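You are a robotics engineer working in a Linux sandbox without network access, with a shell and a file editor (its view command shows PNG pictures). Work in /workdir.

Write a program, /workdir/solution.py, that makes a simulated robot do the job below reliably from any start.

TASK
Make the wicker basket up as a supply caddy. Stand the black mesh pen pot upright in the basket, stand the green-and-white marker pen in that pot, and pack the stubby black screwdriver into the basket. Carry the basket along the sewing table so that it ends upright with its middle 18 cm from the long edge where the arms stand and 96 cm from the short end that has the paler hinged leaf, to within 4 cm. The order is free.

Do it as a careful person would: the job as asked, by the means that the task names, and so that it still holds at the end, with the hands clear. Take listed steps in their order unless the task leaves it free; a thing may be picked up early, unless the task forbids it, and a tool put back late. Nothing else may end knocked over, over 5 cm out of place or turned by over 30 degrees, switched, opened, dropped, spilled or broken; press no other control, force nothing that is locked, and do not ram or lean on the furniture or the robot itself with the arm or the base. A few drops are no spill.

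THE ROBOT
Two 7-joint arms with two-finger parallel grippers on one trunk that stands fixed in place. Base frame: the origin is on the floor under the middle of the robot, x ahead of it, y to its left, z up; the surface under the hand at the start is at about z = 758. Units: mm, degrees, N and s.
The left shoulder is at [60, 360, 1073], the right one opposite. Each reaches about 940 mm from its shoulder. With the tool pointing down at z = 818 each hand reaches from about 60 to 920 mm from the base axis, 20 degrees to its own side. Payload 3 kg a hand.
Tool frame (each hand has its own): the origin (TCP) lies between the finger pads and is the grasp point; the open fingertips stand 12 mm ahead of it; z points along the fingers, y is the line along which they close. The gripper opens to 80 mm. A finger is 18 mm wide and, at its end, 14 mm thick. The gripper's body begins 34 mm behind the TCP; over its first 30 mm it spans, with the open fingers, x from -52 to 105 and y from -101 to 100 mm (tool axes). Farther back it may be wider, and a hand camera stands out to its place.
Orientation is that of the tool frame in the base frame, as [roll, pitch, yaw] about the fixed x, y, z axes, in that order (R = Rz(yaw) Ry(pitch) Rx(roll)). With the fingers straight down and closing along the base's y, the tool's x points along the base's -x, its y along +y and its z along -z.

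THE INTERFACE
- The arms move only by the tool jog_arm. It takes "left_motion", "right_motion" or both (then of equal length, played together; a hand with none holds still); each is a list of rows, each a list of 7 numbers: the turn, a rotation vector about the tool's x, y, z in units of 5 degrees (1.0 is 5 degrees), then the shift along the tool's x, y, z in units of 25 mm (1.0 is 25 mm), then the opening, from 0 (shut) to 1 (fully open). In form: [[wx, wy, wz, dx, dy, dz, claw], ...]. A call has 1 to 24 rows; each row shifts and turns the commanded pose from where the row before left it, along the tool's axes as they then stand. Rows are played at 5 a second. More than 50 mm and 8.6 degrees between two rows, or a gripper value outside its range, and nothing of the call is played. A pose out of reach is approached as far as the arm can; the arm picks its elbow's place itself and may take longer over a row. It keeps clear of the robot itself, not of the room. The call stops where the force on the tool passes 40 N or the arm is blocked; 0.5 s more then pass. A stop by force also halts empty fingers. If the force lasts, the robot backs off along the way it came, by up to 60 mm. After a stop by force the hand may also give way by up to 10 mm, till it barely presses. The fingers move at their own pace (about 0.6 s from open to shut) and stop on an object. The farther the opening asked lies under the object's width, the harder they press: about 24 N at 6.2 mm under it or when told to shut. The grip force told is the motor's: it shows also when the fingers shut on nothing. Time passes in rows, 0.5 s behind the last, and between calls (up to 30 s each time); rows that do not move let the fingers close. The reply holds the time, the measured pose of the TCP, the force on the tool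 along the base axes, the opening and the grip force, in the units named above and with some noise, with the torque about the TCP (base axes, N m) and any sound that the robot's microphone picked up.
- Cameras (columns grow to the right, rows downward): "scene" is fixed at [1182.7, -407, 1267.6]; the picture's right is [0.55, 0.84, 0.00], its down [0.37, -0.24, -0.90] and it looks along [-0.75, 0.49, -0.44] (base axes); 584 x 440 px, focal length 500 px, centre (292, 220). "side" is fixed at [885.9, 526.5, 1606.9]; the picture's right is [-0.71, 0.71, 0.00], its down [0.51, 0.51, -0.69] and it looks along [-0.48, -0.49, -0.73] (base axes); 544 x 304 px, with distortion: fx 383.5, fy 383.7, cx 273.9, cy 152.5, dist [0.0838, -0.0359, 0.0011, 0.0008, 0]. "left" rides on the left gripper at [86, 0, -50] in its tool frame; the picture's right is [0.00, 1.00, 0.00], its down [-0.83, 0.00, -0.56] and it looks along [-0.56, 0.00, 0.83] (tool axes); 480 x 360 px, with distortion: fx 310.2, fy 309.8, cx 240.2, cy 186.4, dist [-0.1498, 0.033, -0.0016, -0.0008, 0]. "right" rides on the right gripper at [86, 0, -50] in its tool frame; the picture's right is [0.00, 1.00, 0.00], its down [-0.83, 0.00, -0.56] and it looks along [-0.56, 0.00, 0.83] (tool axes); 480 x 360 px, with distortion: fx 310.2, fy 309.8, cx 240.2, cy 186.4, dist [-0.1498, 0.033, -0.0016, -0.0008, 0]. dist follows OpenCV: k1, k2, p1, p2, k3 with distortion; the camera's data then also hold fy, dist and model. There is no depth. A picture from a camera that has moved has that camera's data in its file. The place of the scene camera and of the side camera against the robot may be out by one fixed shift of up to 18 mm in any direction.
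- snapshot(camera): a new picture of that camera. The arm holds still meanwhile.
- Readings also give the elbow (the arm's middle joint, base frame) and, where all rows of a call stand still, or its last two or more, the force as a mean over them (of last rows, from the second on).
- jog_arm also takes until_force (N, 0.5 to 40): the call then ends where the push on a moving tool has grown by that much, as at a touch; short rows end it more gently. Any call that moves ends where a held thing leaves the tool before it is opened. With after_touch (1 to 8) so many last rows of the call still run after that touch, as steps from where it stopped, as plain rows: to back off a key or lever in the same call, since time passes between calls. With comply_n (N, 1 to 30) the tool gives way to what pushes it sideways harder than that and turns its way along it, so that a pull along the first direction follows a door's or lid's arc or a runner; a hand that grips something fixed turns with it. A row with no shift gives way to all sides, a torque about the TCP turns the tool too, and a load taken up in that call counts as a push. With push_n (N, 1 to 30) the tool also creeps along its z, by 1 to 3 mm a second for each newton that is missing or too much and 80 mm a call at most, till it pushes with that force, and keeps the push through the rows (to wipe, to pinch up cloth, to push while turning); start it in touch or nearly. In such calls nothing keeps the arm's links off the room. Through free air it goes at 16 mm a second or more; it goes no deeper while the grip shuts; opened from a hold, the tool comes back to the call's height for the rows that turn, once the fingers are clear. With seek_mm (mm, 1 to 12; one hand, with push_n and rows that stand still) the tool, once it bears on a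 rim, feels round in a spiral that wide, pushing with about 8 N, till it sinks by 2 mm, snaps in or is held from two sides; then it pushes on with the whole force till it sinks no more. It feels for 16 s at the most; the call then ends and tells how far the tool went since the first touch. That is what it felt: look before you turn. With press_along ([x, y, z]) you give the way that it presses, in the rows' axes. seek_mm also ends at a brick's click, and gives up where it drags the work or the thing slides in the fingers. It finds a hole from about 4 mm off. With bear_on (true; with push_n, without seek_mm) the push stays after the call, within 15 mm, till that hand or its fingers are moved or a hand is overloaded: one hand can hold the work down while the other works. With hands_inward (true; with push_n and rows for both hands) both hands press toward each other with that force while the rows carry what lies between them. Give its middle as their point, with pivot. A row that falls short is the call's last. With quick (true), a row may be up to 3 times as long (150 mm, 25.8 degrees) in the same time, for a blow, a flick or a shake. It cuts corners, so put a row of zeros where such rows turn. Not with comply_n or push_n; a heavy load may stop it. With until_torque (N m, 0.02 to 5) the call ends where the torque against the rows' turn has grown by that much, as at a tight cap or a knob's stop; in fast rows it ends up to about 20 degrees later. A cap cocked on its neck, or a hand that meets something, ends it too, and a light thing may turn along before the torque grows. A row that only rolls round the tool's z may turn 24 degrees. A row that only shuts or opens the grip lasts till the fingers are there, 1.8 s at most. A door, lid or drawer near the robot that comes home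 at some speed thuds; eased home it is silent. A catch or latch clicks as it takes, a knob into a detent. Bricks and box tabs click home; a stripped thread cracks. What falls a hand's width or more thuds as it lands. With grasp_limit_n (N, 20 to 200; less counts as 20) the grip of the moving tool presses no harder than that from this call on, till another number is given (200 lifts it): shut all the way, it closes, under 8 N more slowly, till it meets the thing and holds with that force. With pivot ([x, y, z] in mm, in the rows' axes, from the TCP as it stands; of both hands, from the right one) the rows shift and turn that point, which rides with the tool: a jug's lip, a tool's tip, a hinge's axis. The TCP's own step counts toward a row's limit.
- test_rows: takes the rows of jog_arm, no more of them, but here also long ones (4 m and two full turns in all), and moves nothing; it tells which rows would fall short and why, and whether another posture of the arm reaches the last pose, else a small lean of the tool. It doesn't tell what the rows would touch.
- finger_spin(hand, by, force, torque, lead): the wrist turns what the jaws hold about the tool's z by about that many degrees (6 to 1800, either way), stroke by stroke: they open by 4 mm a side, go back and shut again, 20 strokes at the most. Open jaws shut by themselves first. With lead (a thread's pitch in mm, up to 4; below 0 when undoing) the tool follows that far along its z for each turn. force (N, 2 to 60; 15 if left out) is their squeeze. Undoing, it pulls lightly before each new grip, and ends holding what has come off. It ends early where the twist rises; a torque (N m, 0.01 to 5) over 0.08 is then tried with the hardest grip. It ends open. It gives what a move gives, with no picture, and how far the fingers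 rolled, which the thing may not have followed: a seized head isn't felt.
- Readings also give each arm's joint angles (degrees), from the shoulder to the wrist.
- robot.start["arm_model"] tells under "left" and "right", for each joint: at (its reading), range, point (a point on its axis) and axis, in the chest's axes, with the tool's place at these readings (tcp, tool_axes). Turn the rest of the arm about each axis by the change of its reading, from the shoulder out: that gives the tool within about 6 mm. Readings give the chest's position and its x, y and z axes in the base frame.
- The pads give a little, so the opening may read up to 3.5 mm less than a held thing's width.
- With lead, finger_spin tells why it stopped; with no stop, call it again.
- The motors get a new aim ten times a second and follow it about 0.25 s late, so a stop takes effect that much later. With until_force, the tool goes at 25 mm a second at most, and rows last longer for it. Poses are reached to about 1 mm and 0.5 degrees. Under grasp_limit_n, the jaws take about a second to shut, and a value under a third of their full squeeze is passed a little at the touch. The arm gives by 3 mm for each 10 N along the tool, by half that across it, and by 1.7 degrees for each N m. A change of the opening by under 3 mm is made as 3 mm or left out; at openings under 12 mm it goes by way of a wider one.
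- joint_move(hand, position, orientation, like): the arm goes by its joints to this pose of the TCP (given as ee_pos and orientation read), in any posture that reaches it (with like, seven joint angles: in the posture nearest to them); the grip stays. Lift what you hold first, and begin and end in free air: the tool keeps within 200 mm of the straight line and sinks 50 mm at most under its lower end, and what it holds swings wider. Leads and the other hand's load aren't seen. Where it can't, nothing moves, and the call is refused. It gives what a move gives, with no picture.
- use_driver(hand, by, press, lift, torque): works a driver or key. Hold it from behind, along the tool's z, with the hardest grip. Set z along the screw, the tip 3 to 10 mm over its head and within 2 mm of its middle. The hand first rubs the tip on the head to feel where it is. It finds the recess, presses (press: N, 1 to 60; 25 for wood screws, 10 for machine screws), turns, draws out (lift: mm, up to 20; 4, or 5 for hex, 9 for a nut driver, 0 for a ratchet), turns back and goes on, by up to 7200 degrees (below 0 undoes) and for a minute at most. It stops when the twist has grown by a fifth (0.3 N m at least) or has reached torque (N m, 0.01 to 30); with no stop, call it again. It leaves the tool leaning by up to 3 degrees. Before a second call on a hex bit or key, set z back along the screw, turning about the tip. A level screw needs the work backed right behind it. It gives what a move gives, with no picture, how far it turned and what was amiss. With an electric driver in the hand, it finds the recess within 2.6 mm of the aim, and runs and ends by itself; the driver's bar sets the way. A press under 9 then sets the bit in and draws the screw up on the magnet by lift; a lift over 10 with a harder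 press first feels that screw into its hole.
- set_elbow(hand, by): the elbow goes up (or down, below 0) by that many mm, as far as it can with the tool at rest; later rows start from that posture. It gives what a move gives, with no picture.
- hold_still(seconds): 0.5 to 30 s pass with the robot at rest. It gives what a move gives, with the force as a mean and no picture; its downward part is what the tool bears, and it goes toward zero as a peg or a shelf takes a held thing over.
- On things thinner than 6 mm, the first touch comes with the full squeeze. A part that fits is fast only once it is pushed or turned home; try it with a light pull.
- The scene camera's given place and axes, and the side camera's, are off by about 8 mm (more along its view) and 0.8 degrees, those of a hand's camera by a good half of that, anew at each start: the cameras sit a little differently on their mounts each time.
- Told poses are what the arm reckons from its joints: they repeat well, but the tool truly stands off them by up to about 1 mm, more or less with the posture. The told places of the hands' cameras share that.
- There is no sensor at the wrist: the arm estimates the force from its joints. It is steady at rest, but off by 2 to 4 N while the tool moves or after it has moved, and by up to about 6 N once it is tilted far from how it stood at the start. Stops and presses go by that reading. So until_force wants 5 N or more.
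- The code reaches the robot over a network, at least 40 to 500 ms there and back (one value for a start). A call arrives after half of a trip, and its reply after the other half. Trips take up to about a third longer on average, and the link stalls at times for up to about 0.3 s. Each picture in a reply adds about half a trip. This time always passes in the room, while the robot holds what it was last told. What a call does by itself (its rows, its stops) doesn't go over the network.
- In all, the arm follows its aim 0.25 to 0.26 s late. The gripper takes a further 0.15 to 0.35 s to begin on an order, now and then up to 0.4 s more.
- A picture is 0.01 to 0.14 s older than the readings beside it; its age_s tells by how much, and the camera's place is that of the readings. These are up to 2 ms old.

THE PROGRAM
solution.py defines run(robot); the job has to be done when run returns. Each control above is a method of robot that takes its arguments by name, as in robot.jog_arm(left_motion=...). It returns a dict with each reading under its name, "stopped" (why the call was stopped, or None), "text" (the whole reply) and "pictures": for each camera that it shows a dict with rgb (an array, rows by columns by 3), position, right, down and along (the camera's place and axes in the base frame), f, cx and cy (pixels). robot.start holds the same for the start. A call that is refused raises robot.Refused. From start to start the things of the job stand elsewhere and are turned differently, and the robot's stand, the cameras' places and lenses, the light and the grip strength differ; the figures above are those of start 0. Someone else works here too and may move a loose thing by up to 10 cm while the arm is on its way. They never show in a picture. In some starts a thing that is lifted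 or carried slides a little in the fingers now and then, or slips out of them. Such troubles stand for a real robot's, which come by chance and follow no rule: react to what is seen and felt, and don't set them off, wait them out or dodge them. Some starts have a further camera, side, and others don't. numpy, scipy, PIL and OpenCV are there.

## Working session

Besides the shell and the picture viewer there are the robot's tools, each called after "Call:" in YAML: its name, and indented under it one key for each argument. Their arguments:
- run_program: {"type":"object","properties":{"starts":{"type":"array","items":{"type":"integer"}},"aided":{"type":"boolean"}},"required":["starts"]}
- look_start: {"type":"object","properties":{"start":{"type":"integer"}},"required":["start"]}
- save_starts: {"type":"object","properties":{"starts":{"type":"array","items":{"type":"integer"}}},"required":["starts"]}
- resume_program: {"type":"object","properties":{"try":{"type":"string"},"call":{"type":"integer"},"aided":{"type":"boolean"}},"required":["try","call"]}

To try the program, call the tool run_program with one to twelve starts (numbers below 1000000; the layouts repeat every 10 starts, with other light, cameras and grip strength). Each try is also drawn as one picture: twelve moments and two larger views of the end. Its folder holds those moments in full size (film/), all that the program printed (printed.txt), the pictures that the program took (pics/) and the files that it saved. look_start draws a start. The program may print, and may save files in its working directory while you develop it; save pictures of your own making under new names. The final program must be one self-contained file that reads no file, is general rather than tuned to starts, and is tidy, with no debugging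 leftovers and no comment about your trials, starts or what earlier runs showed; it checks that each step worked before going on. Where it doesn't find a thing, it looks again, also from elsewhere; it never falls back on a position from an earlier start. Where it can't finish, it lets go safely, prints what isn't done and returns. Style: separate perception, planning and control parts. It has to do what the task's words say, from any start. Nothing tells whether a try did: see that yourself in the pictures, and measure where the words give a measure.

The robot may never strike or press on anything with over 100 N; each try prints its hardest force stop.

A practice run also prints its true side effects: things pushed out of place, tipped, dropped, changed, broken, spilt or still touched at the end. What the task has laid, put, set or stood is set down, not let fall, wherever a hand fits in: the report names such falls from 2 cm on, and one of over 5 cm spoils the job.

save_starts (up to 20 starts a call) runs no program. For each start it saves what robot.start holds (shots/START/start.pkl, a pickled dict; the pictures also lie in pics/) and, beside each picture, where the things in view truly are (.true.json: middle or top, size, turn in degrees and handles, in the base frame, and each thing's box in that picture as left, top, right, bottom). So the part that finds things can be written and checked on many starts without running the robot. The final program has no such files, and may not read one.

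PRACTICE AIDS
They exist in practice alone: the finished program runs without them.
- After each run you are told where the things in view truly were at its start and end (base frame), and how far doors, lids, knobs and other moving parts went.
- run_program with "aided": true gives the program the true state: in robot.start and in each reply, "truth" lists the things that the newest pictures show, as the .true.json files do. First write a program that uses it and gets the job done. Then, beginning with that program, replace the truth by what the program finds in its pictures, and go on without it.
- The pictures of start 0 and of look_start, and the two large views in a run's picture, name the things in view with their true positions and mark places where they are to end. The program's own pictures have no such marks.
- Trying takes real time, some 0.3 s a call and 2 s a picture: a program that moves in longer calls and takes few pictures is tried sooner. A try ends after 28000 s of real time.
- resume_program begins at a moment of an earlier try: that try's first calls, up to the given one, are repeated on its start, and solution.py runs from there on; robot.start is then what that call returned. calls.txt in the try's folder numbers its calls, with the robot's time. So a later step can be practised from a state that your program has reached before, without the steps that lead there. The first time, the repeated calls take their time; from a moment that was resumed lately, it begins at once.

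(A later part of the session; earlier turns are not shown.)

View /workdir/dev/m0.png

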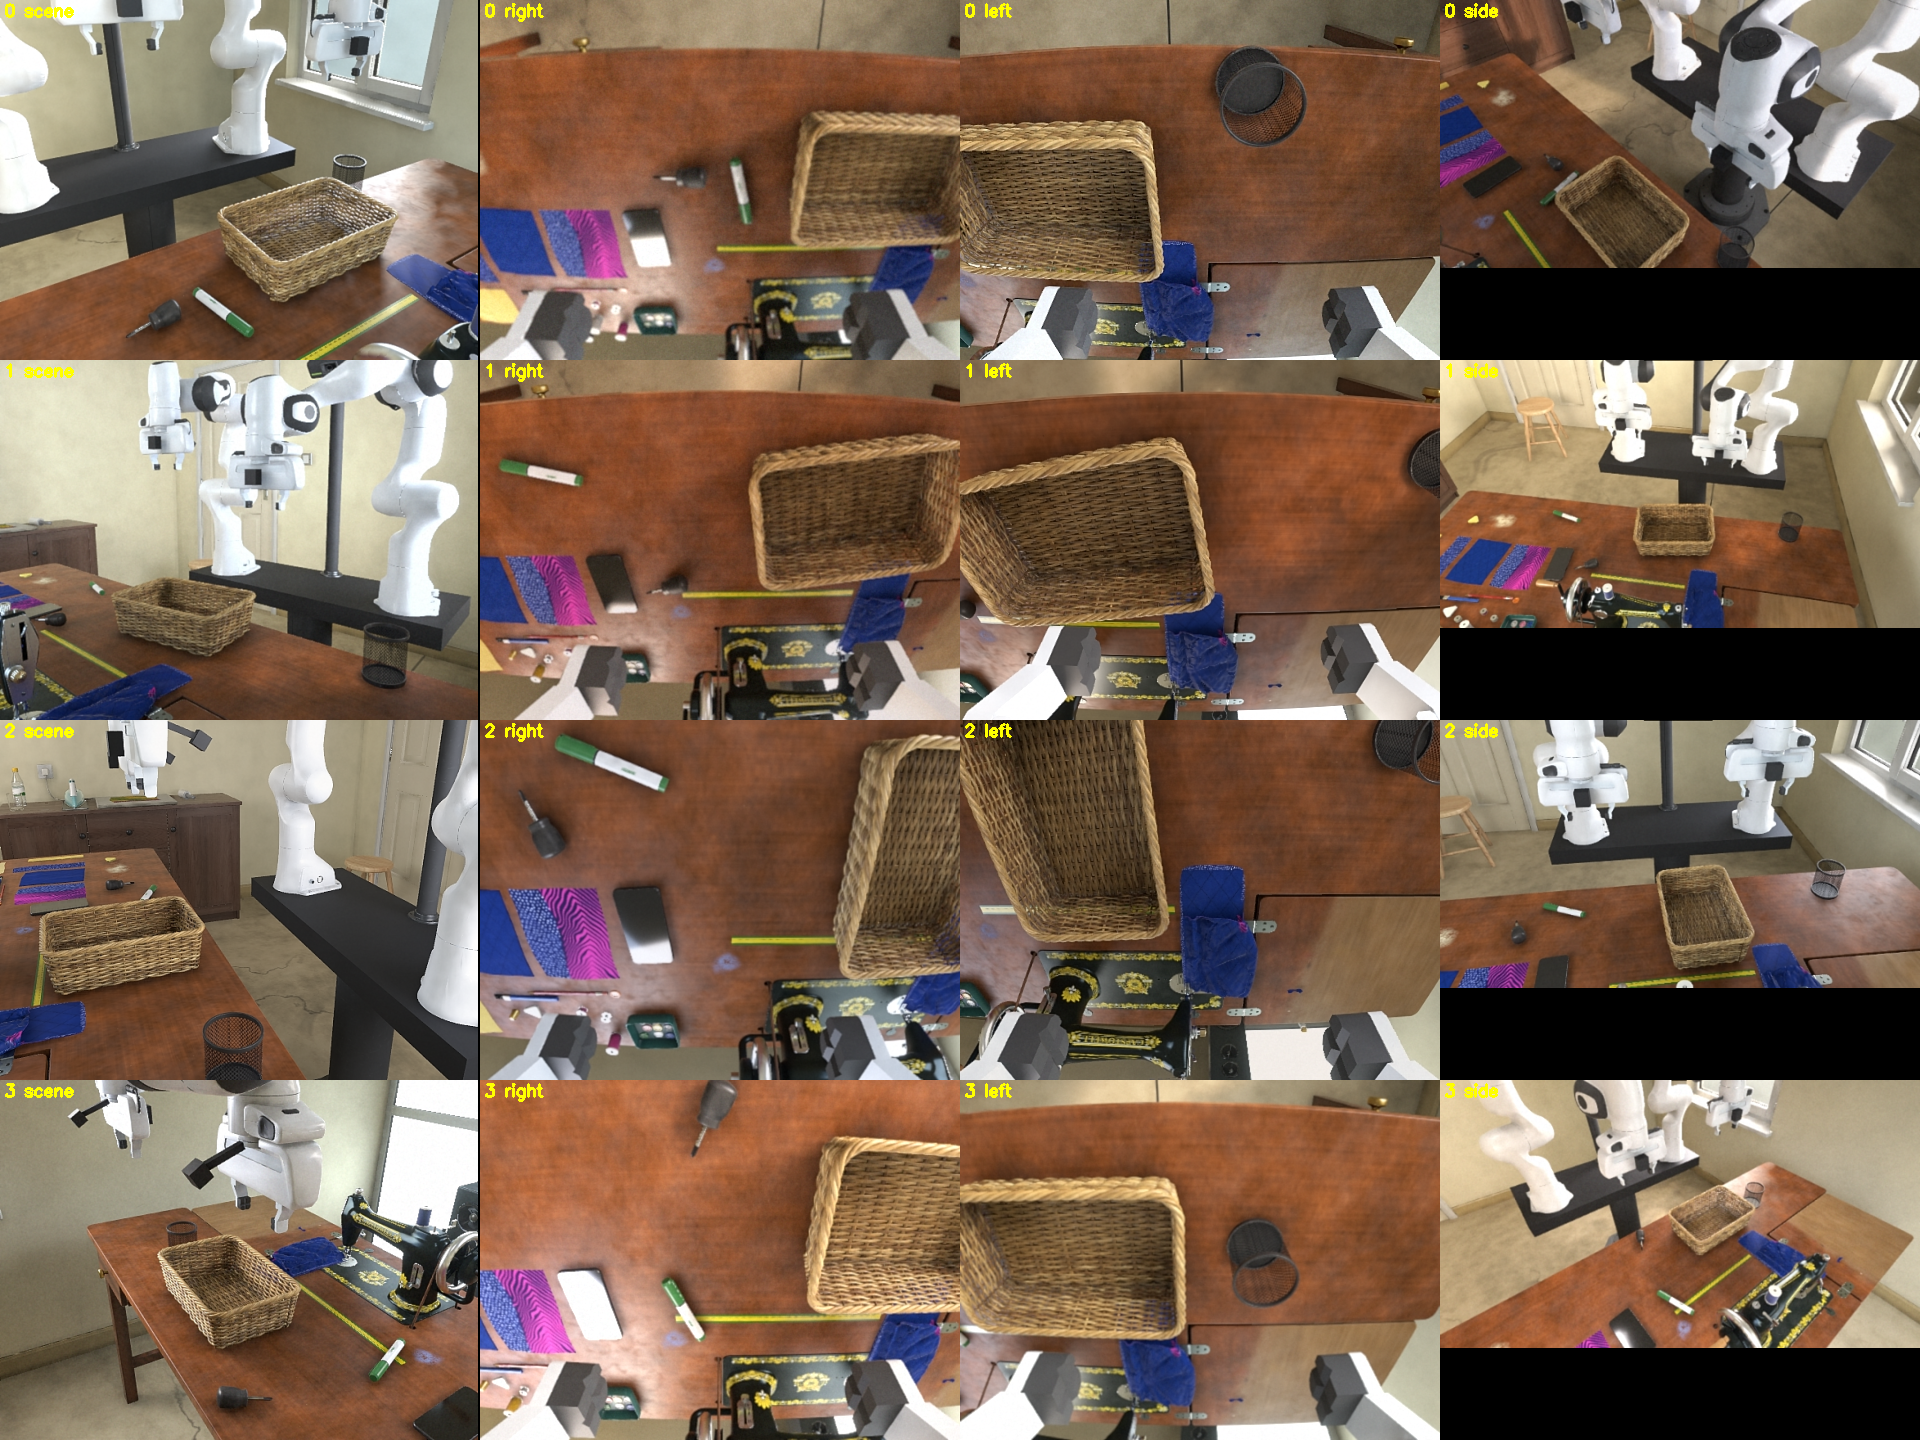

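View /workdir/dev/m1.png

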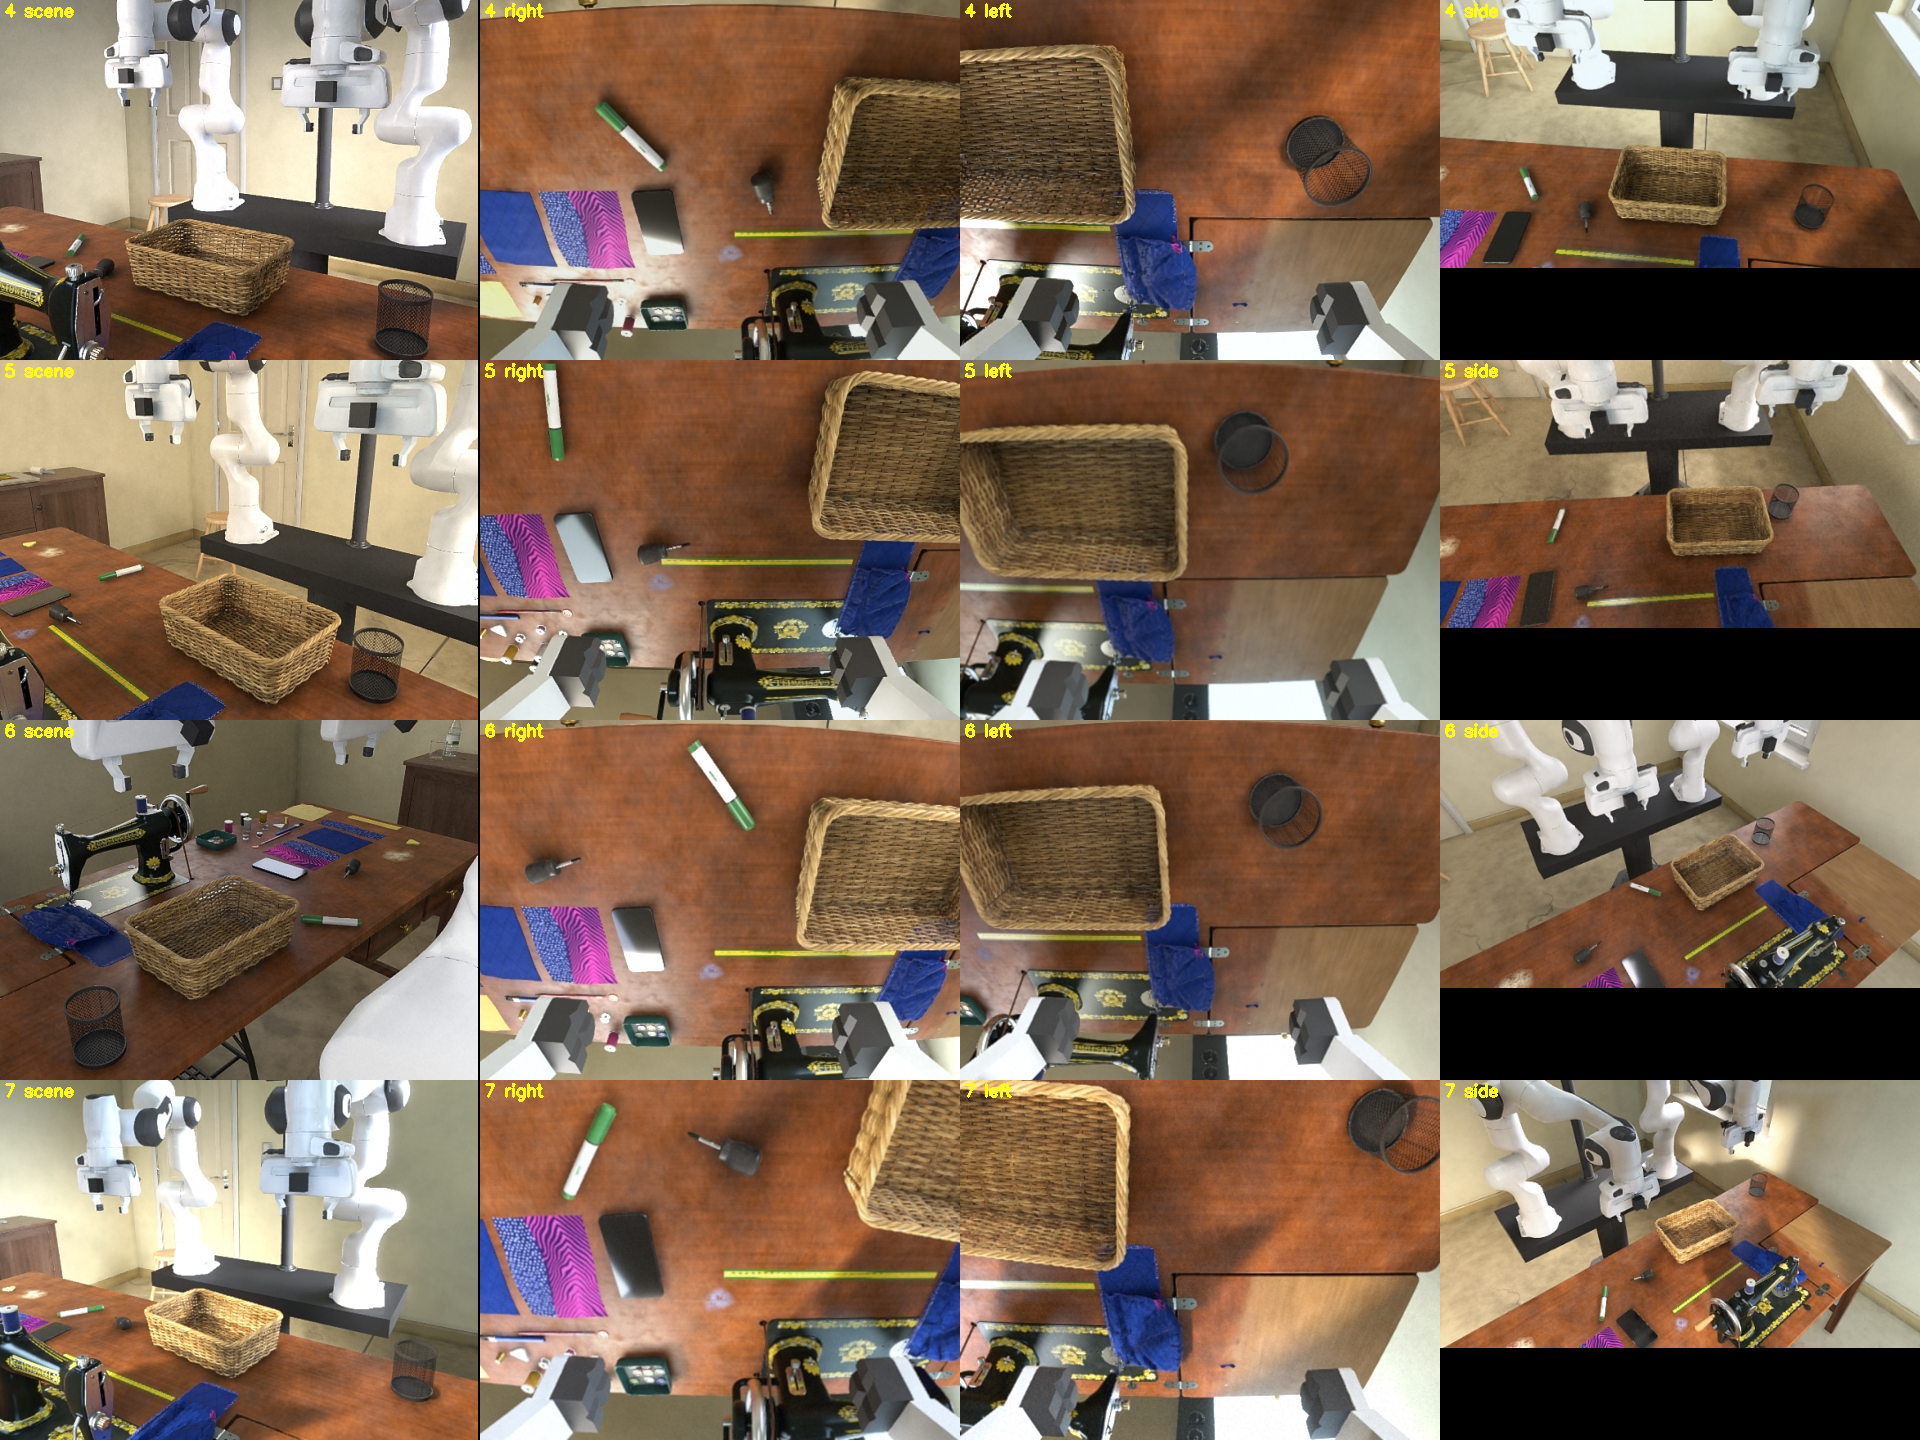

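View /workdir/dev/m2.png

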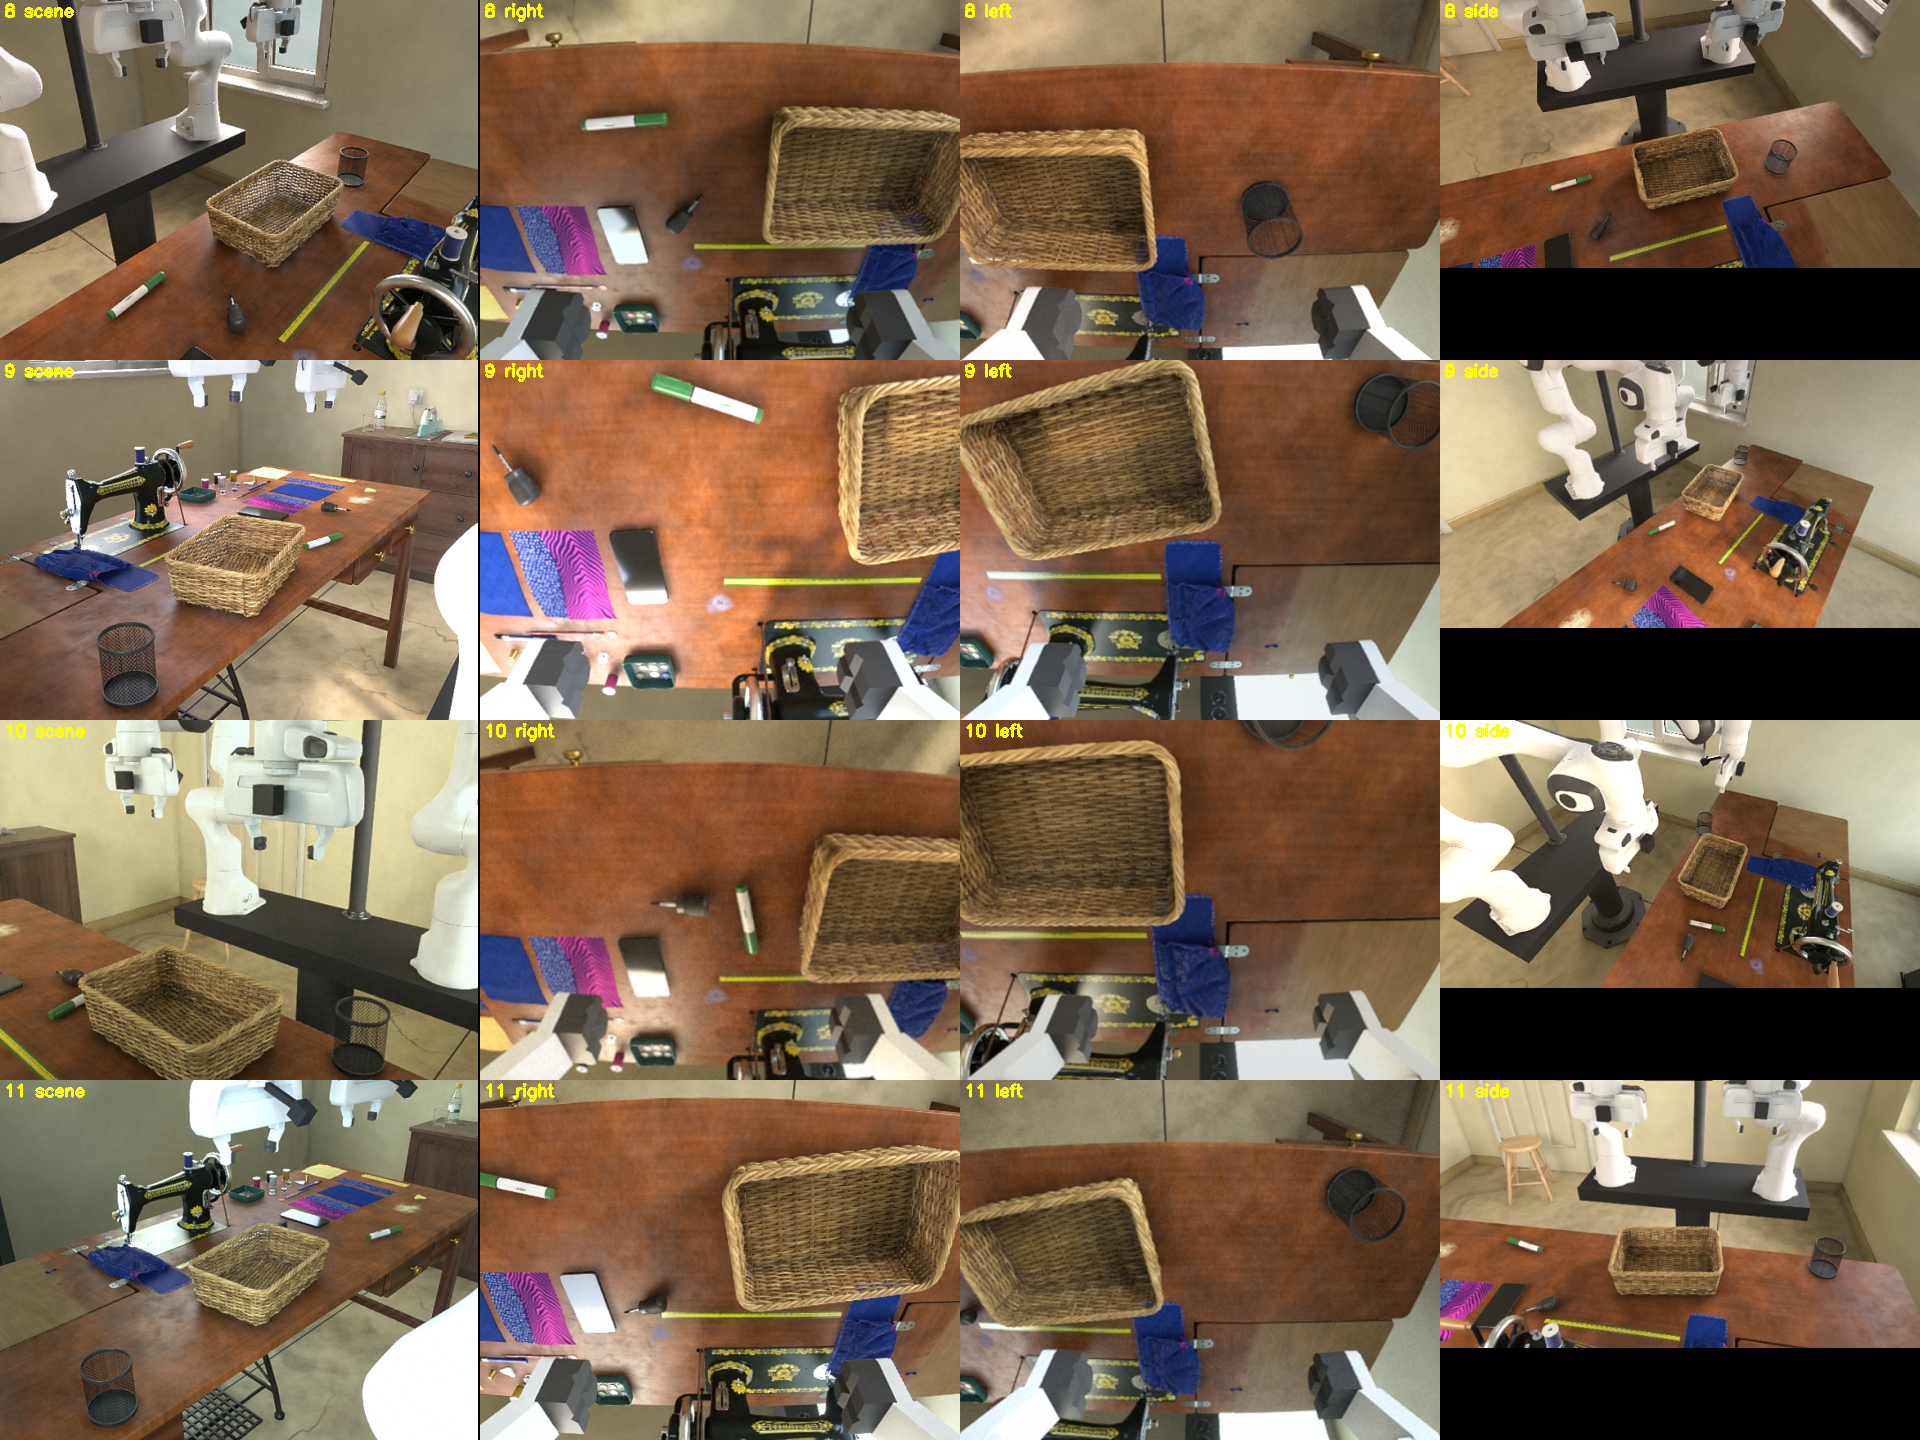

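```bash
cd /workdir; cat > dev/base.py <<'E'
import pickle, time
import numpy as np, cv2
from scipy.spatial.transform import Rotation as Rot, Slerp
np.set_printoptions(precision=1, suppress=True, linewidth=160)

def frame(heading, pitch=0.0, roll=0.0):
    """tool x heads `heading`; pitch>0 lifts the camera side (z leans toward the heading)"""
    h=np.radians(heading)
    x=np.array([np.cos(h),np.sin(h),0]); z=np.array([0,0,-1.]); y=np.cross(z,x)
    return np.c_[x,y,z] @ Rot.from_euler('y',pitch,degrees=True).as_matrix() @ Rot.from_euler('x',roll,degrees=True).as_matrix()

class Bot:
    def __init__(s, robot):
        s.r=robot; s.st=dict(robot.start); s.claw={'left':1.0,'right':1.0}; s.shots=[]
    def pose(s,h):
        return np.array(s.st[h+'_ee_pos'],float), Rot.from_euler('xyz',s.st[h+'_orientation'],degrees=True).as_matrix()
    def rows(s,h,way,step=35,turn=7.5,claw=None,n=None):
        p,R=s.pose(h); out=[]
        c=s.claw[h] if claw is None else claw
        for q,Q in way:
            q=np.array(q,float); w=Rot.from_matrix(R.T@Q).as_rotvec()
            k=n or max(1,int(np.ceil(max(np.linalg.norm(q-p)/step,np.degrees(np.linalg.norm(w))/turn))))
            d=(q-p)/k
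            for i in range(k):
                out.append([*(np.degrees(w)/k/5),*(R.T@d/25),c]); R=R@Rot.from_rotvec(w/k).as_matrix()
            p=q
        return [[float(v) for v in r] for r in out]
    def play(s,rows,**kw):
        n=max(len(r) for r in rows.values())
        for h in rows:
            s.claw[h]=rows[h][-1][6]
            rows[h]=rows[h]+[[0,0,0,0,0,0,s.claw[h]]]*(n-len(rows[h]))
        for i in range(0,n,24):
            t=time.time()
            r=s.r.jog_arm(**{h+'_motion':rows[h][i:i+24] for h in rows},**kw); s.st.update(r)
            if r['stopped']: print('STOP',r['stopped']); break
        for h in rows: print('  t=%.1f'%r['time'],h,r[h+'_ee_pos'],r[h+'_orientation'],'F',r[h+'_contact_force'],'M',r[h+'_moment'],'o',r[h+'_opening'],r[h+'_grasp_force'],'q',r[h+'_joint angles'])
        return r
    def go(s,h,*way,step=35,turn=7.5,claw=None,**kw):
        return s.play({h:s.rows(h,way,step,turn,claw)},**kw)
    def grip(s,h,c,**kw):
        hs=[h] if isinstance(h,str) else h
        return s.play({h:[[0,0,0,0,0,0,c]] for h in hs},**kw)
    def snap(s,c):
        r=s.r.snapshot(camera=c); s.st.update(r); return r
    def truth(s):
        t=s.st['truth']
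        return {x['name']:x for x in (t['things'] if isinstance(t,dict) else t)}
E
cat dev/base.py > solution.py; cat >> solution.py <<'E'

def run(robot):
    b=Bot(robot); print(robot.start.keys()); print(robot.start['truth'])
    print([m for m in dir(robot) if not m.startswith('_')])
    t=time.time()
    r=b.go('left',([520,450,1100],frame(180,-30)))
    print(time.time()-t, r.keys(), list(r['pictures'])); print(r['text'])
    t=time.time(); r=b.snap('left'); print(time.time()-t, list(r['pictures'])); print(r['text']); print(r.get('truth'))
    r=robot.test_rows(left_motion=b.rows('left',[([1100,450,900],frame(180))],step=200)); print(r)
    r=robot.test_rows(left_motion=b.rows('left',[([600,450,900],frame(180))],step=200)); print(r)
    b.go('right',([640,-220,900],frame(180,-30))); b.snap('right')
    b.go('right',([600,-330,800],frame(180,0)),claw=0.0); b.snap('right')
    r=b.go('right',([600,-330,750],frame(180,0)),step=5,until_force=6); print(r['text'])
    r=robot.hold_still(seconds=1); print(r['text'])
    b.go('right',([600,-330,900],frame(180,0)),claw=1.0)
    b.go('left',([518,365,950],frame(180,0))); b.snap('left'); b.snap('scene')
E
```

```text
(no output)
```

Call:
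run_program:
  starts: [0]
  aided: true

```text
start 0: the program ran to its end; ended at 14 s after 14 calls; force stops 0; side effects: none; picture: runs/002_start0/film.png
truly, at the start (base frame, mm): pen pot middle [518.0, 365.0, 807.0], turned 29.0 degrees; basket top [660.0, 100.0, 766.0], turned -90.0 degrees; marker pen middle [718.0, -133.0, 767.0], turned 12.0 degrees; stubby screwdriver middle [683.0, -239.0, 774.0], turned -87.0 degrees; finished-work basket middle [660.0, 100.0, 808.0], turned -90.0 degrees; table front top [660.0, -60.0, 758.0], turned -90.0 degrees
truly, at the end (base frame, mm): pen pot middle [518.0, 365.0, 807.0], turned 29.0 degrees; basket top [660.0, 100.0, 766.0], turned -90.0 degrees; marker pen middle [718.0, -133.0, 767.0], turned 12.0 degrees; stubby screwdriver middle [683.0, -239.0, 774.0], turned -87.0 degrees; finished-work basket middle [660.0, 100.0, 808.0], turned -90.0 degrees; table front top [660.0, -60.0, 758.0], turned -90.0 degrees; mobile phone middle [835.0, -315.0, 762.0], turned -86.0 degrees; cut ankara piece middle [863.0, -457.0, 758.0], its own corners [[763.0, -382.0, 758.0], [763.0, -530.0, 758.0], [960.0, -529.0, 758.0], [959.0, -381.0, 759.0]], 100% lying open; left table drawer middle [611.0, 600.0, 666.0], slid to 0.0 (shut 0.0, open 240.0); quilted lining piece middle [862.0, -627.0, 759.0], its own corners [[766.0, -546.0, 758.0], [758.0, -694.0, 758.0], [956.0, -705.0, 759.0], [963.0, -556.0, 759.0]], 100% lying open
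truly, parts that move: middle table drawer slides from 0 (shut) to 240 (open) mm: 0 at the start, 0 to 0 on the way, 0 at the end; stitch length lever turns from 30 (shut) to -28 (open) degrees: 22 at the start, 22 to 22 on the way, 22 at the end; hand crank turns from 0 (shut) to 360 (open) degrees: -0 at the start, -0 to -0 on the way, -0 at the end; hand wheel turns from 0 (shut) to 360 (open) degrees: -0 at the start, -0 to -0 on the way, -0 at the end; winder spindle turns from 0 (shut) to 360 (open) degrees: 0 at the start, 0 to 0 on the way, 0 at the end; left table drawer slides from 0 (shut) to 240 (open) mm: 0 at the start, 0 to 0 on the way, 0 at the end

  t=6.6 right [600.0, -329.7, 798.7] [179.8, -0.2, 179.8] F [0.0, 0.2, 1.2] M [-0.13, 0.15, -0.04] o 0.0 17.6 q [-17.6, 28.4, 18.9, 127.6, -19.5, 26.9, 16.9]
STOP stopped in row 8 (right hand): the force on the tool changed by as much as was asked; the commanded pose now lies on the row's line, as far along as the tool got
  t=9.1 right [599.6, -330.2, 770.6] [-180.0, -0.1, -179.8] F [-0.2, -0.2, 1.4] M [-0.17, -0.1, -0.03] o 0.0 17.9 q [-15.6, 32.3, 16.4, 126.4, -21.7, 24.0, 18.2]
time: 9.1
left_ee_pos: [520.0, 450.5, 1100.1]
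left_orientation: [-179.9, 30.0, -179.9]
left_contact_force: [-0.7, 0.9, -1.7]
left_moment: [-0.17, -0.07, 0.17]
left_opening: 80.1
left_grasp_force: 0.0
left_joint angles: [-1.2, -27.5, -10.9, 152.4, 2.5, 25.3, -14.1]
left_elbow: [-14.8, 373.9, 1391.1]
right_ee_pos: [599.6, -330.2, 770.6]
right_orientation: [-180.0, -0.1, -179.8]
right_contact_force: [-0.2, -0.2, 1.4]
right_moment: [-0.17, -0.1, -0.03]
right_opening: 0.0
right_grasp_force: 17.9
right_joint angles: [-15.6, 32.3, 16.4, 126.4, -21.7, 24.0, 18.2]
right_elbow: [293.1, -401.1, 1297.9]
right joints allow a turn about the tool's z of: [160.0, -250.0]
chest position: [-0.1, 0.2, 1072.9]
chest axes: [[1.0, 0.0, 0.0], [0.0, 1.0, 0.0], [0.0, 0.0, 1.0]]
stopped in row 8 (right hand): the force on the tool changed by as much as was asked; the commanded pose now lies on the row's line, as far along as the tool got
time: 10.7
left_ee_pos: [520.0, 450.5, 1100.0]
left_orientation: [-179.9, 30.0, -179.9]
left_contact_force: [-0.7, 1.0, -1.8]
left_mean force: [-0.66, 0.92, -1.77]
left_moment: [-0.18, -0.08, 0.16]
left_opening: 80.1
left_grasp_force: 0.1
left_joint angles: [-1.2, -27.5, -10.9, 152.4, 2.5, 25.3, -14.1]
left_elbow: [-14.8, 373.9, 1391.1]
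right_ee_pos: [599.8, -330.2, 770.6]
right_orientation: [-180.0, -0.1, -179.7]
right_contact_force: [0.1, 0.1, 0.5]
right_mean force: [-0.01, -0.02, 0.66]
right_moment: [-0.15, -0.1, -0.03]
right_opening: 0.0
right_grasp_force: 17.7
right_joint angles: [-15.6, 32.3, 16.4, 126.4, -21.7, 24.0, 18.2]
right_elbow: [293.1, -401.1, 1297.9]
chest position: [-0.1, 0.2, 1072.9]
chest axes: [[1.0, 0.0, 0.0], [0.0, 1.0, 0.0], [0.0, 0.0, 1.0]]
  t=12.2 right [599.7, -330.3, 899.7] [179.9, 0.3, -179.8] F [1.1, -0.1, -1.3] M [0.01, 0.27, -0.09] o 80.1 0.0 q [-21.5, 14.6, 24.5, 129.3, -9.8, 37.5, 9.8]
  t=13.8 left [517.3, 365.0, 949.8] [180.0, -0.1, -179.9] F [0.9, 2.0, 0.3] M [-0.06, 0.1, 0.01] o 80.1 0.0 q [0.7, -4.5, -1.4, 143.9, -0.2, 40.7, -0.4]
```

```bash
cd /workdir; ls -R runs/002_start0 | head -60; cat runs/002_start0/calls.txt | cut -c1-200; grep -v "^left_\|^right_\|^chest" runs/002_start0/printed.txt | cut -c1-700 | head -40
```

```text
runs/002_start0:
calls.txt
film
film.png
pics
printed.txt
solution.py

runs/002_start0/film:
00_0s.png
01_0s.png
02_7s.png
03_7s.png
04_7s.png
05_12s.png
06_12s.png
07_14s.png
08_14s.png
09_14s.png
10_14s.png
11_14s.png

runs/002_start0/pics:
000_left.json
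000_left.png
000_right.json
000_right.png
000_scene.json
000_scene.png
000_side.json
000_side.png
002_left.json
002_left.png
006_right.json
006_right.png
009_right.json
009_right.png
015_left.json
015_left.png
016_scene.json
016_scene.png
1 1.6 s jog_arm
2 1.8 s snapshot
3 2.0 s test_rows
4 2.1 s test_rows
5 4.7 s jog_arm
6 4.9 s snapshot
7 6.6 s jog_arm
8 6.7 s snapshot
9 9.1 s jog_arm
10 10.7 s hold_still
11 12.2 s jog_arm
12 13.8 s jog_arm
13 13.9 s snapshot
14 14.1 s snapshot
dict_keys(['stopped', 'text', 'time', 'left_ee_pos', 'left_orientation', 'left_contact_force', 'left_moment', 'left_opening', 'left_grasp_force', 'left_joint angles', 'left_elbow', 'right_ee_pos', 'right_orientation', 'right_contact_force', 'right_moment', 'right_opening', 'right_grasp_force', 'right_joint angles', 'right_elbow', 'chest position', 'chest axes', 'truth', 'pictures', 'arm_model'])
[{'name': 'pen pot', 'centre': [518.0, 365.0, 807.0], 'size': [80.0, 80.0, 98.0], 'yaw': 29.0, 'tilt': 0, 'foot_top_z': [758.0, 856.0]}, {'name': 'basket', 'top': [660.0, 100.0, 766.0], 'size': [262.0, 162.0], 'yaw': -90.0}, {'name': 'marker pen', 'centre': [718.0, -133.0, 767.0], 'size': [135.0, 20.0, 18.0], 'yaw': 12.0, 'tilt': 0, 'foot_top_z': [758.0, 776.0]}, {'name': 'stubby screwdriver', 'centre': [683.0, -239.0, 774.0], 'size': [95.0, 36.0, 33.0], 'yaw': -87.0, 'tilt': 0, 'foot_top_z': [758.0, 791.0], 'handles': [[681.0, -213.0, 774.0]]}, {'name': 'finished-work basket', 'centre': [660.0, 100.0, 808.0], 'size': [320.0, 220.0, 100.0], 'yaw': -90.0, 'tilt': 0, 'foot_top_z': [758.0, 858.
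['Refused', 'start']
  t=1.6 left [519.8, 450.0, 1099.7] [180.0, 29.8, 179.9] F [0.0, 0.6, -0.6] M [-0.18, -0.11, 0.05] o 80.1 0.0 q [-1.2, -27.5, -10.9, 152.4, 2.4, 25.6, -14.1]
1.0721848011016846 dict_keys(['stopped', 'text', 'time', 'left_ee_pos', 'left_orientation', 'left_contact_force', 'left_moment', 'left_opening', 'left_grasp_force', 'left_joint angles', 'left_elbow', 'right_ee_pos', 'right_orientation', 'right_contact_force', 'right_moment', 'right_opening', 'right_grasp_force', 'right_joint angles', 'right_elbow', "left joints allow a turn about the tool's z of", 'chest position', 'chest axes', 'truth', 'pictures']) []
time: 1.6
left joints allow a turn about the tool's z of: [240.0, -180.0]
0.5395901203155518 ['left']
taken
[{'name': 'pen pot', 'centre': [518.0, 365.0, 807.0], 'size': [80.0, 80.0, 98.0], 'yaw': 29.0, 'tilt': 0, 'foot_top_z': [758.0, 856.0]}, {'name': 'basket', 'top': [660.0, 100.0, 766.0], 'size': [262.0, 162.0], 'yaw': -90.0}, {'name': 'marker pen', 'centre': [718.0, -133.0, 767.0], 'size': [135.0, 20.0, 18.0], 'yaw': 12.0, 'tilt': 0, 'foot_top_z': [758.0, 776.0]}, {'name': 'stubby screwdriver', 'centre': [683.0, -239.0, 774.0], 'size': [95.0, 36.0, 33.0], 'yaw': -87.0, 'tilt': 0, 'foot_top_z': [758.0, 791.0], 'handles': [[681.0, -213.0, 774.0]]}, {'name': 'finished-work basket', 'centre': [660.0, 100.0, 808.0], 'size': [320.0, 220.0, 100.0], 'yaw': -90.0, 'tilt': 0, 'foot_top_z': [758.0, 858.
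{'stopped': None, 'text': 'left hand would fall short: row 3, 4 (row 3: the arm is stretched; short by 65.0 mm and 3.0 degrees; no clear posture reaches the last pose from here)', 'left hand would fall short': 'row 3, 4 (row 3: the arm is stretched; short by 65.0 mm and 3.0 degrees; no clear posture reaches the last pose from here)', 'truth': [{'name': 'pen pot', 'centre': [518.0, 365.0, 807.0], 'size': [80.0, 80.0, 98.0], 'yaw': 29.0, 'tilt': 0, 'foot_top_z': [758.0, 856.0]}, {'name': 'basket', 'top': [660.0, 100.0, 766.0], 'size': [262.0, 162.0], 'yaw': -90.0}, {'name': 'marker pen', 'centre': [718.0, -133.0, 767.0], 'size': [135.0, 20.0, 18.0], 'yaw': 12.0, 'tilt': 0, 'foot_top_z': [758.0
{'stopped': None, 'text': 'every row is in reach', 'every row is in reach': '', 'truth': [{'name': 'pen pot', 'centre': [518.0, 365.0, 807.0], 'size': [80.0, 80.0, 98.0], 'yaw': 29.0, 'tilt': 0, 'foot_top_z': [758.0, 856.0]}, {'name': 'basket', 'top': [660.0, 100.0, 766.0], 'size': [262.0, 162.0], 'yaw': -90.0}, {'name': 'marker pen', 'centre': [718.0, -133.0, 767.0], 'size': [135.0, 20.0, 18.0], 'yaw': 12.0, 'tilt': 0, 'foot_top_z': [758.0, 776.0]}, {'name': 'stubby screwdriver', 'centre': [683.0, -239.0, 774.0], 'size': [95.0, 36.0, 33.0], 'yaw': -87.0, 'tilt': 0, 'foot_top_z': [758.0, 791.0], 'handles': [[681.0, -213.0, 774.0]]}, {'name': 'finished-work basket', 'centre': [660.0, 100.0, 8
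  t=4.7 right [639.9, -219.2, 900.7] [-179.8, 30.1, -179.9] F [1.0, -1.0, -0.5] M [0.17, 0.35, -0.05] o 80.1 0.0 q [18.6, 18.7, -10.9, 130.9, -52.8, 1.6, 61.6]
  t=6.6 right [600.0, -329.7, 798.7] [179.8, -0.2, 179.8] F [0.0, 0.2, 1.2] M [-0.13, 0.15, -0.04] o 0.0 17.6 q [-17.6, 28.4, 18.9, 127.6, -19.5, 26.9, 16.9]
STOP stopped in row 8 (right hand): the force on the tool changed by as much as was asked; the commanded pose now lies on the row's line, as far along as the tool got
  t=9.1 right [599.6, -330.2, 770.6] [-180.0, -0.1, -179.8] F [-0.2, -0.2, 1.4] M [-0.17, -0.1, -0.03] o 0.0 17.9 q [-15.6, 32.3, 16.4, 126.4, -21.7, 24.0, 18.2]
time: 9.1
right joints allow a turn about the tool's z of: [160.0, -250.0]
stopped in row 8 (right hand): the force on the tool changed by as much as was asked; the commanded pose now lies on the row's line, as far along as the tool got
time: 10.7
  t=12.2 right [599.7, -330.3, 899.7] [179.9, 0.3, -179.8] F [1.1, -0.1, -1.3] M [0.01, 0.27, -0.09] o 80.1 0.0 q [-21.5, 14.6, 24.5, 129.3, -9.8, 37.5, 9.8]
  t=13.8 left [517.3, 365.0, 949.8] [180.0, -0.1, -179.9] F [0.9, 2.0, 0.3] M [-0.06, 0.1, 0.01] o 80.1 0.0 q [0.7, -4.5, -1.4, 143.9, -0.2, 40.7, -0.4]
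```

View /workdir/runs/002_start0/film.png

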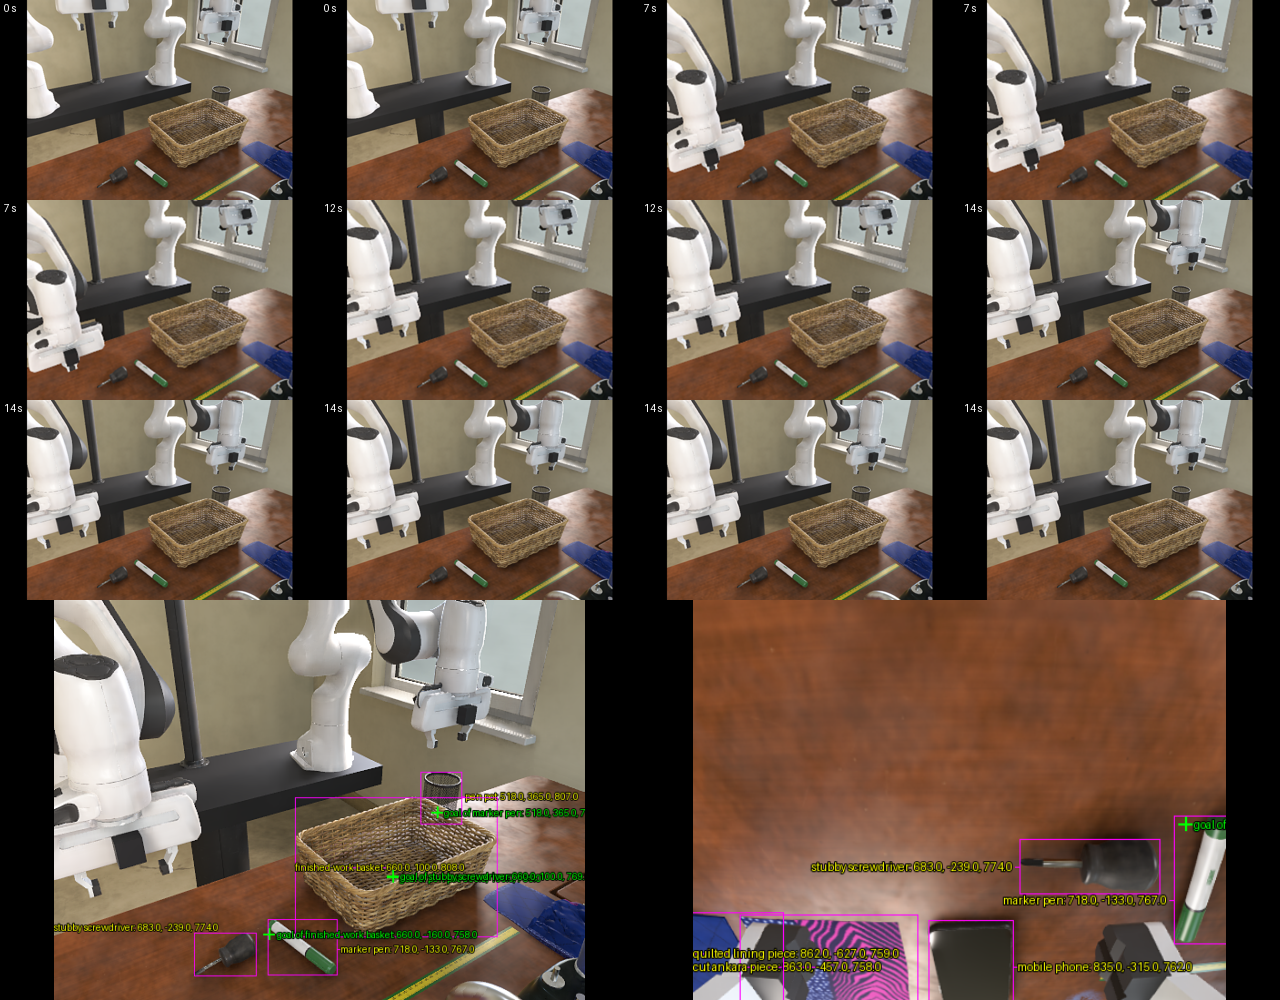

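```bash
cd /workdir; cat >> dev/base.py <<'E'
    def look(s,h,cam,heading=180,pitch=34):
        R=frame(heading,pitch); p=np.array(cam,float)-R@[86,0,-50]
        s.go(h,(p,R),step=45,turn=8); s.r.hold_still(seconds=0.5); return s.snap(h)
E
cat dev/base.py > solution.py; cat >> solution.py <<'E'

def run(robot):
    b=Bot(robot); T=b.truth()
    pot=np.array(T['pen pot']['centre']); bk=np.array(T['finished-work basket']['centre']); m=np.array(T['marker pen']['centre']); sd=np.array(T['stubby screwdriver']['centre'])
    b.look('left',[560,560,1250],pitch=25)
    b.look('right',[560,-400,1250],pitch=25)
    b.look('left',[pot[0],pot[1],1030])
    b.look('left',[pot[0]-130,pot[1],1000],pitch=-10)
    b.look('left',[bk[0],bk[1],1180])
    b.look('left',[bk[0]-60,bk[1]+100,1100],pitch=20)
    b.look('left',[450,450,1150],pitch=0)
    b.look('right',[m[0]-40,m[1],980],pitch=20)
    b.look('right',[sd[0]-40,sd[1],950],pitch=20)
    b.look('right',[bk[0]-330,bk[1]-60,960],pitch=-35)
    b.look('right',[500,-300,1150],pitch=10)
    b.snap('scene')
E
```

```text
(no output)
```

Call:
run_program:
  starts: [4]
  aided: true

```text
start 4: the program ran to its end; ended at 36 s after 34 calls; force stops 0; side effects: none; picture: runs/003_start4/film.png
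truly, at the start (base frame, mm): pen pot middle [693.0, 449.0, 807.0], turned -60.0 degrees; basket top [660.0, 50.0, 766.0], turned -90.0 degrees; marker pen middle [658.0, -384.0, 767.0], turned -142.0 degrees; stubby screwdriver middle [766.0, -176.0, 774.0], turned 19.0 degrees; finished-work basket middle [660.0, 50.0, 808.0], turned -90.0 degrees; table front top [660.0, -110.0, 758.0], turned -90.0 degrees
truly, at the end (base frame, mm): pen pot middle [693.0, 449.0, 807.0], turned -60.0 degrees; basket top [660.0, 50.0, 766.0], turned -90.0 degrees; marker pen middle [658.0, -384.0, 767.0], turned -142.0 degrees; stubby screwdriver middle [766.0, -176.0, 774.0], turned 19.0 degrees; finished-work basket middle [660.0, 50.0, 808.0], turned -90.0 degrees; table front top [660.0, -110.0, 758.0], turned -90.0 degrees; mobile phone middle [835.0, -365.0, 762.0], turned -86.0 degrees; middle table drawer middle [611.0, -450.0, 666.0], slid to 0.0 (shut 0.0, open 240.0)
truly, parts that move: table leaf turns from 0 (shut) to 119 (open) degrees: -0 at the start, -0 to -0 on the way, -0 at the end; thread take-up lever slides from -35 (shut) to 12 (open) mm: -0 at the start, -0 to -0 on the way, -0 at the end; foot pressure screw turns from -180 (shut) to 180 (open) degrees: 0 at the start, 0 to 0 on the way, 0 at the end; needle bar slides from -3 (shut) to 29 (open) mm: 7.7 at the start, 7.7 to 7.7 on the way, 7.7 at the end; thread tension dial turns from -120 (shut) to 120 (open) degrees: 0 at the start, 0 to 0 on the way, 0 at the end; hand wheel turns from 0 (shut) to 360 (open) degrees: -0 at the start, -0 to -0 on the way, -0 at the end; middle table drawer slides from 0 (shut) to 240 (open) mm: 0 at the start, 0 to 0 on the way, 0 at the end
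  t=2.0 left [616.2, 559.8, 1168.8] [-179.7, -24.8, 179.8] F [0.4, -0.2, -2.0] M [-0.15, 0.16, -0.1] o 80.0 0.0 q [-10.0, 24.6, -9.7, 68.3, -4.2, 110.8, -20.5]
  t=4.6 right [616.6, -399.4, 1168.0] [179.8, -25.1, -179.9] F [-1.5, 0.8, -0.9] M [-0.09, 0.06, 0.22] o 80.0 0.1 q [-2.0, 17.9, -1.9, 77.8, -1.0, 109.4, -4.1]
  t=8.0 left [724.8, 458.7, 960.4] [180.0, -33.2, -179.8] F [1.9, 0.8, -1.6] M [-0.37, 0.25, 0.13] o 80.0 0.0 q [-5.7, 68.8, -5.3, 23.0, 0.1, 121.2, -8.9]
  t=11.3 left [655.7, 449.6, 965.9] [-179.8, 10.0, -180.0] F [1.9, 0.9, -2.2] M [-0.03, 0.38, 0.01] o 80.0 0.1 q [-3.8, 12.4, -5.1, 122.0, 4.8, 35.9, -12.4]
  t=15.3 left [694.9, 119.5, 1067.2] [179.7, -26.4, -179.9] F [1.6, 0.1, -2.1] M [-0.19, 0.32, 0.14] o 80.0 0.1 q [16.0, 57.4, 6.2, 27.8, 4.0, 119.8, 21.8]
  t=17.8 left [663.8, 149.8, 1023.4] [180.0, -20.2, -180.0] F [0.9, 0.9, -1.6] M [-0.23, 0.18, 0.08] o 80.0 0.1 q [13.2, 31.5, 5.5, 78.5, 3.4, 89.4, 17.8]
  t=21.0 left [535.3, 450.5, 1099.6] [-179.6, 0.3, 179.9] F [0.9, -0.9, -2.6] M [0.09, 0.2, -0.09] o 80.0 0.0 q [-2.7, -12.4, -7.8, 128.1, -1.3, 64.0, -9.9]
  t=24.1 right [682.7, -384.7, 904.7] [-179.9, -20.0, 179.9] F [-2.1, 1.1, 0.2] M [-0.13, -0.2, 0.05] o 80.0 0.1 q [-1.2, 35.3, -1.1, 89.9, -0.2, 74.8, -2.0]
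  t=27.4 right [775.1, -201.0, 876.7] [-179.9, -20.0, 179.8] F [-2.5, 0.4, 0.3] M [0.04, -0.19, 0.15] o 80.0 0.0 q [10.7, 72.7, 2.5, 27.6, 1.6, 99.3, 12.0]
  t=31.7 right [428.1, -11.4, 967.9] [179.6, 35.5, -180.0] F [-2.0, 0.4, -1.3] M [-0.05, -0.23, -0.09] o 80.0 0.0 q [41.6, -3.3, 3.2, 144.3, -64.9, 26.4, 101.4]
  t=35.1 right [577.4, -299.9, 1086.5] [-179.6, -10.4, 179.8] F [-1.9, 1.1, 0.4] M [-0.19, -0.19, 0.08] o 80.0 0.0 q [34.0, 1.0, -27.8, 113.3, 1.3, 76.2, 5.9]
```

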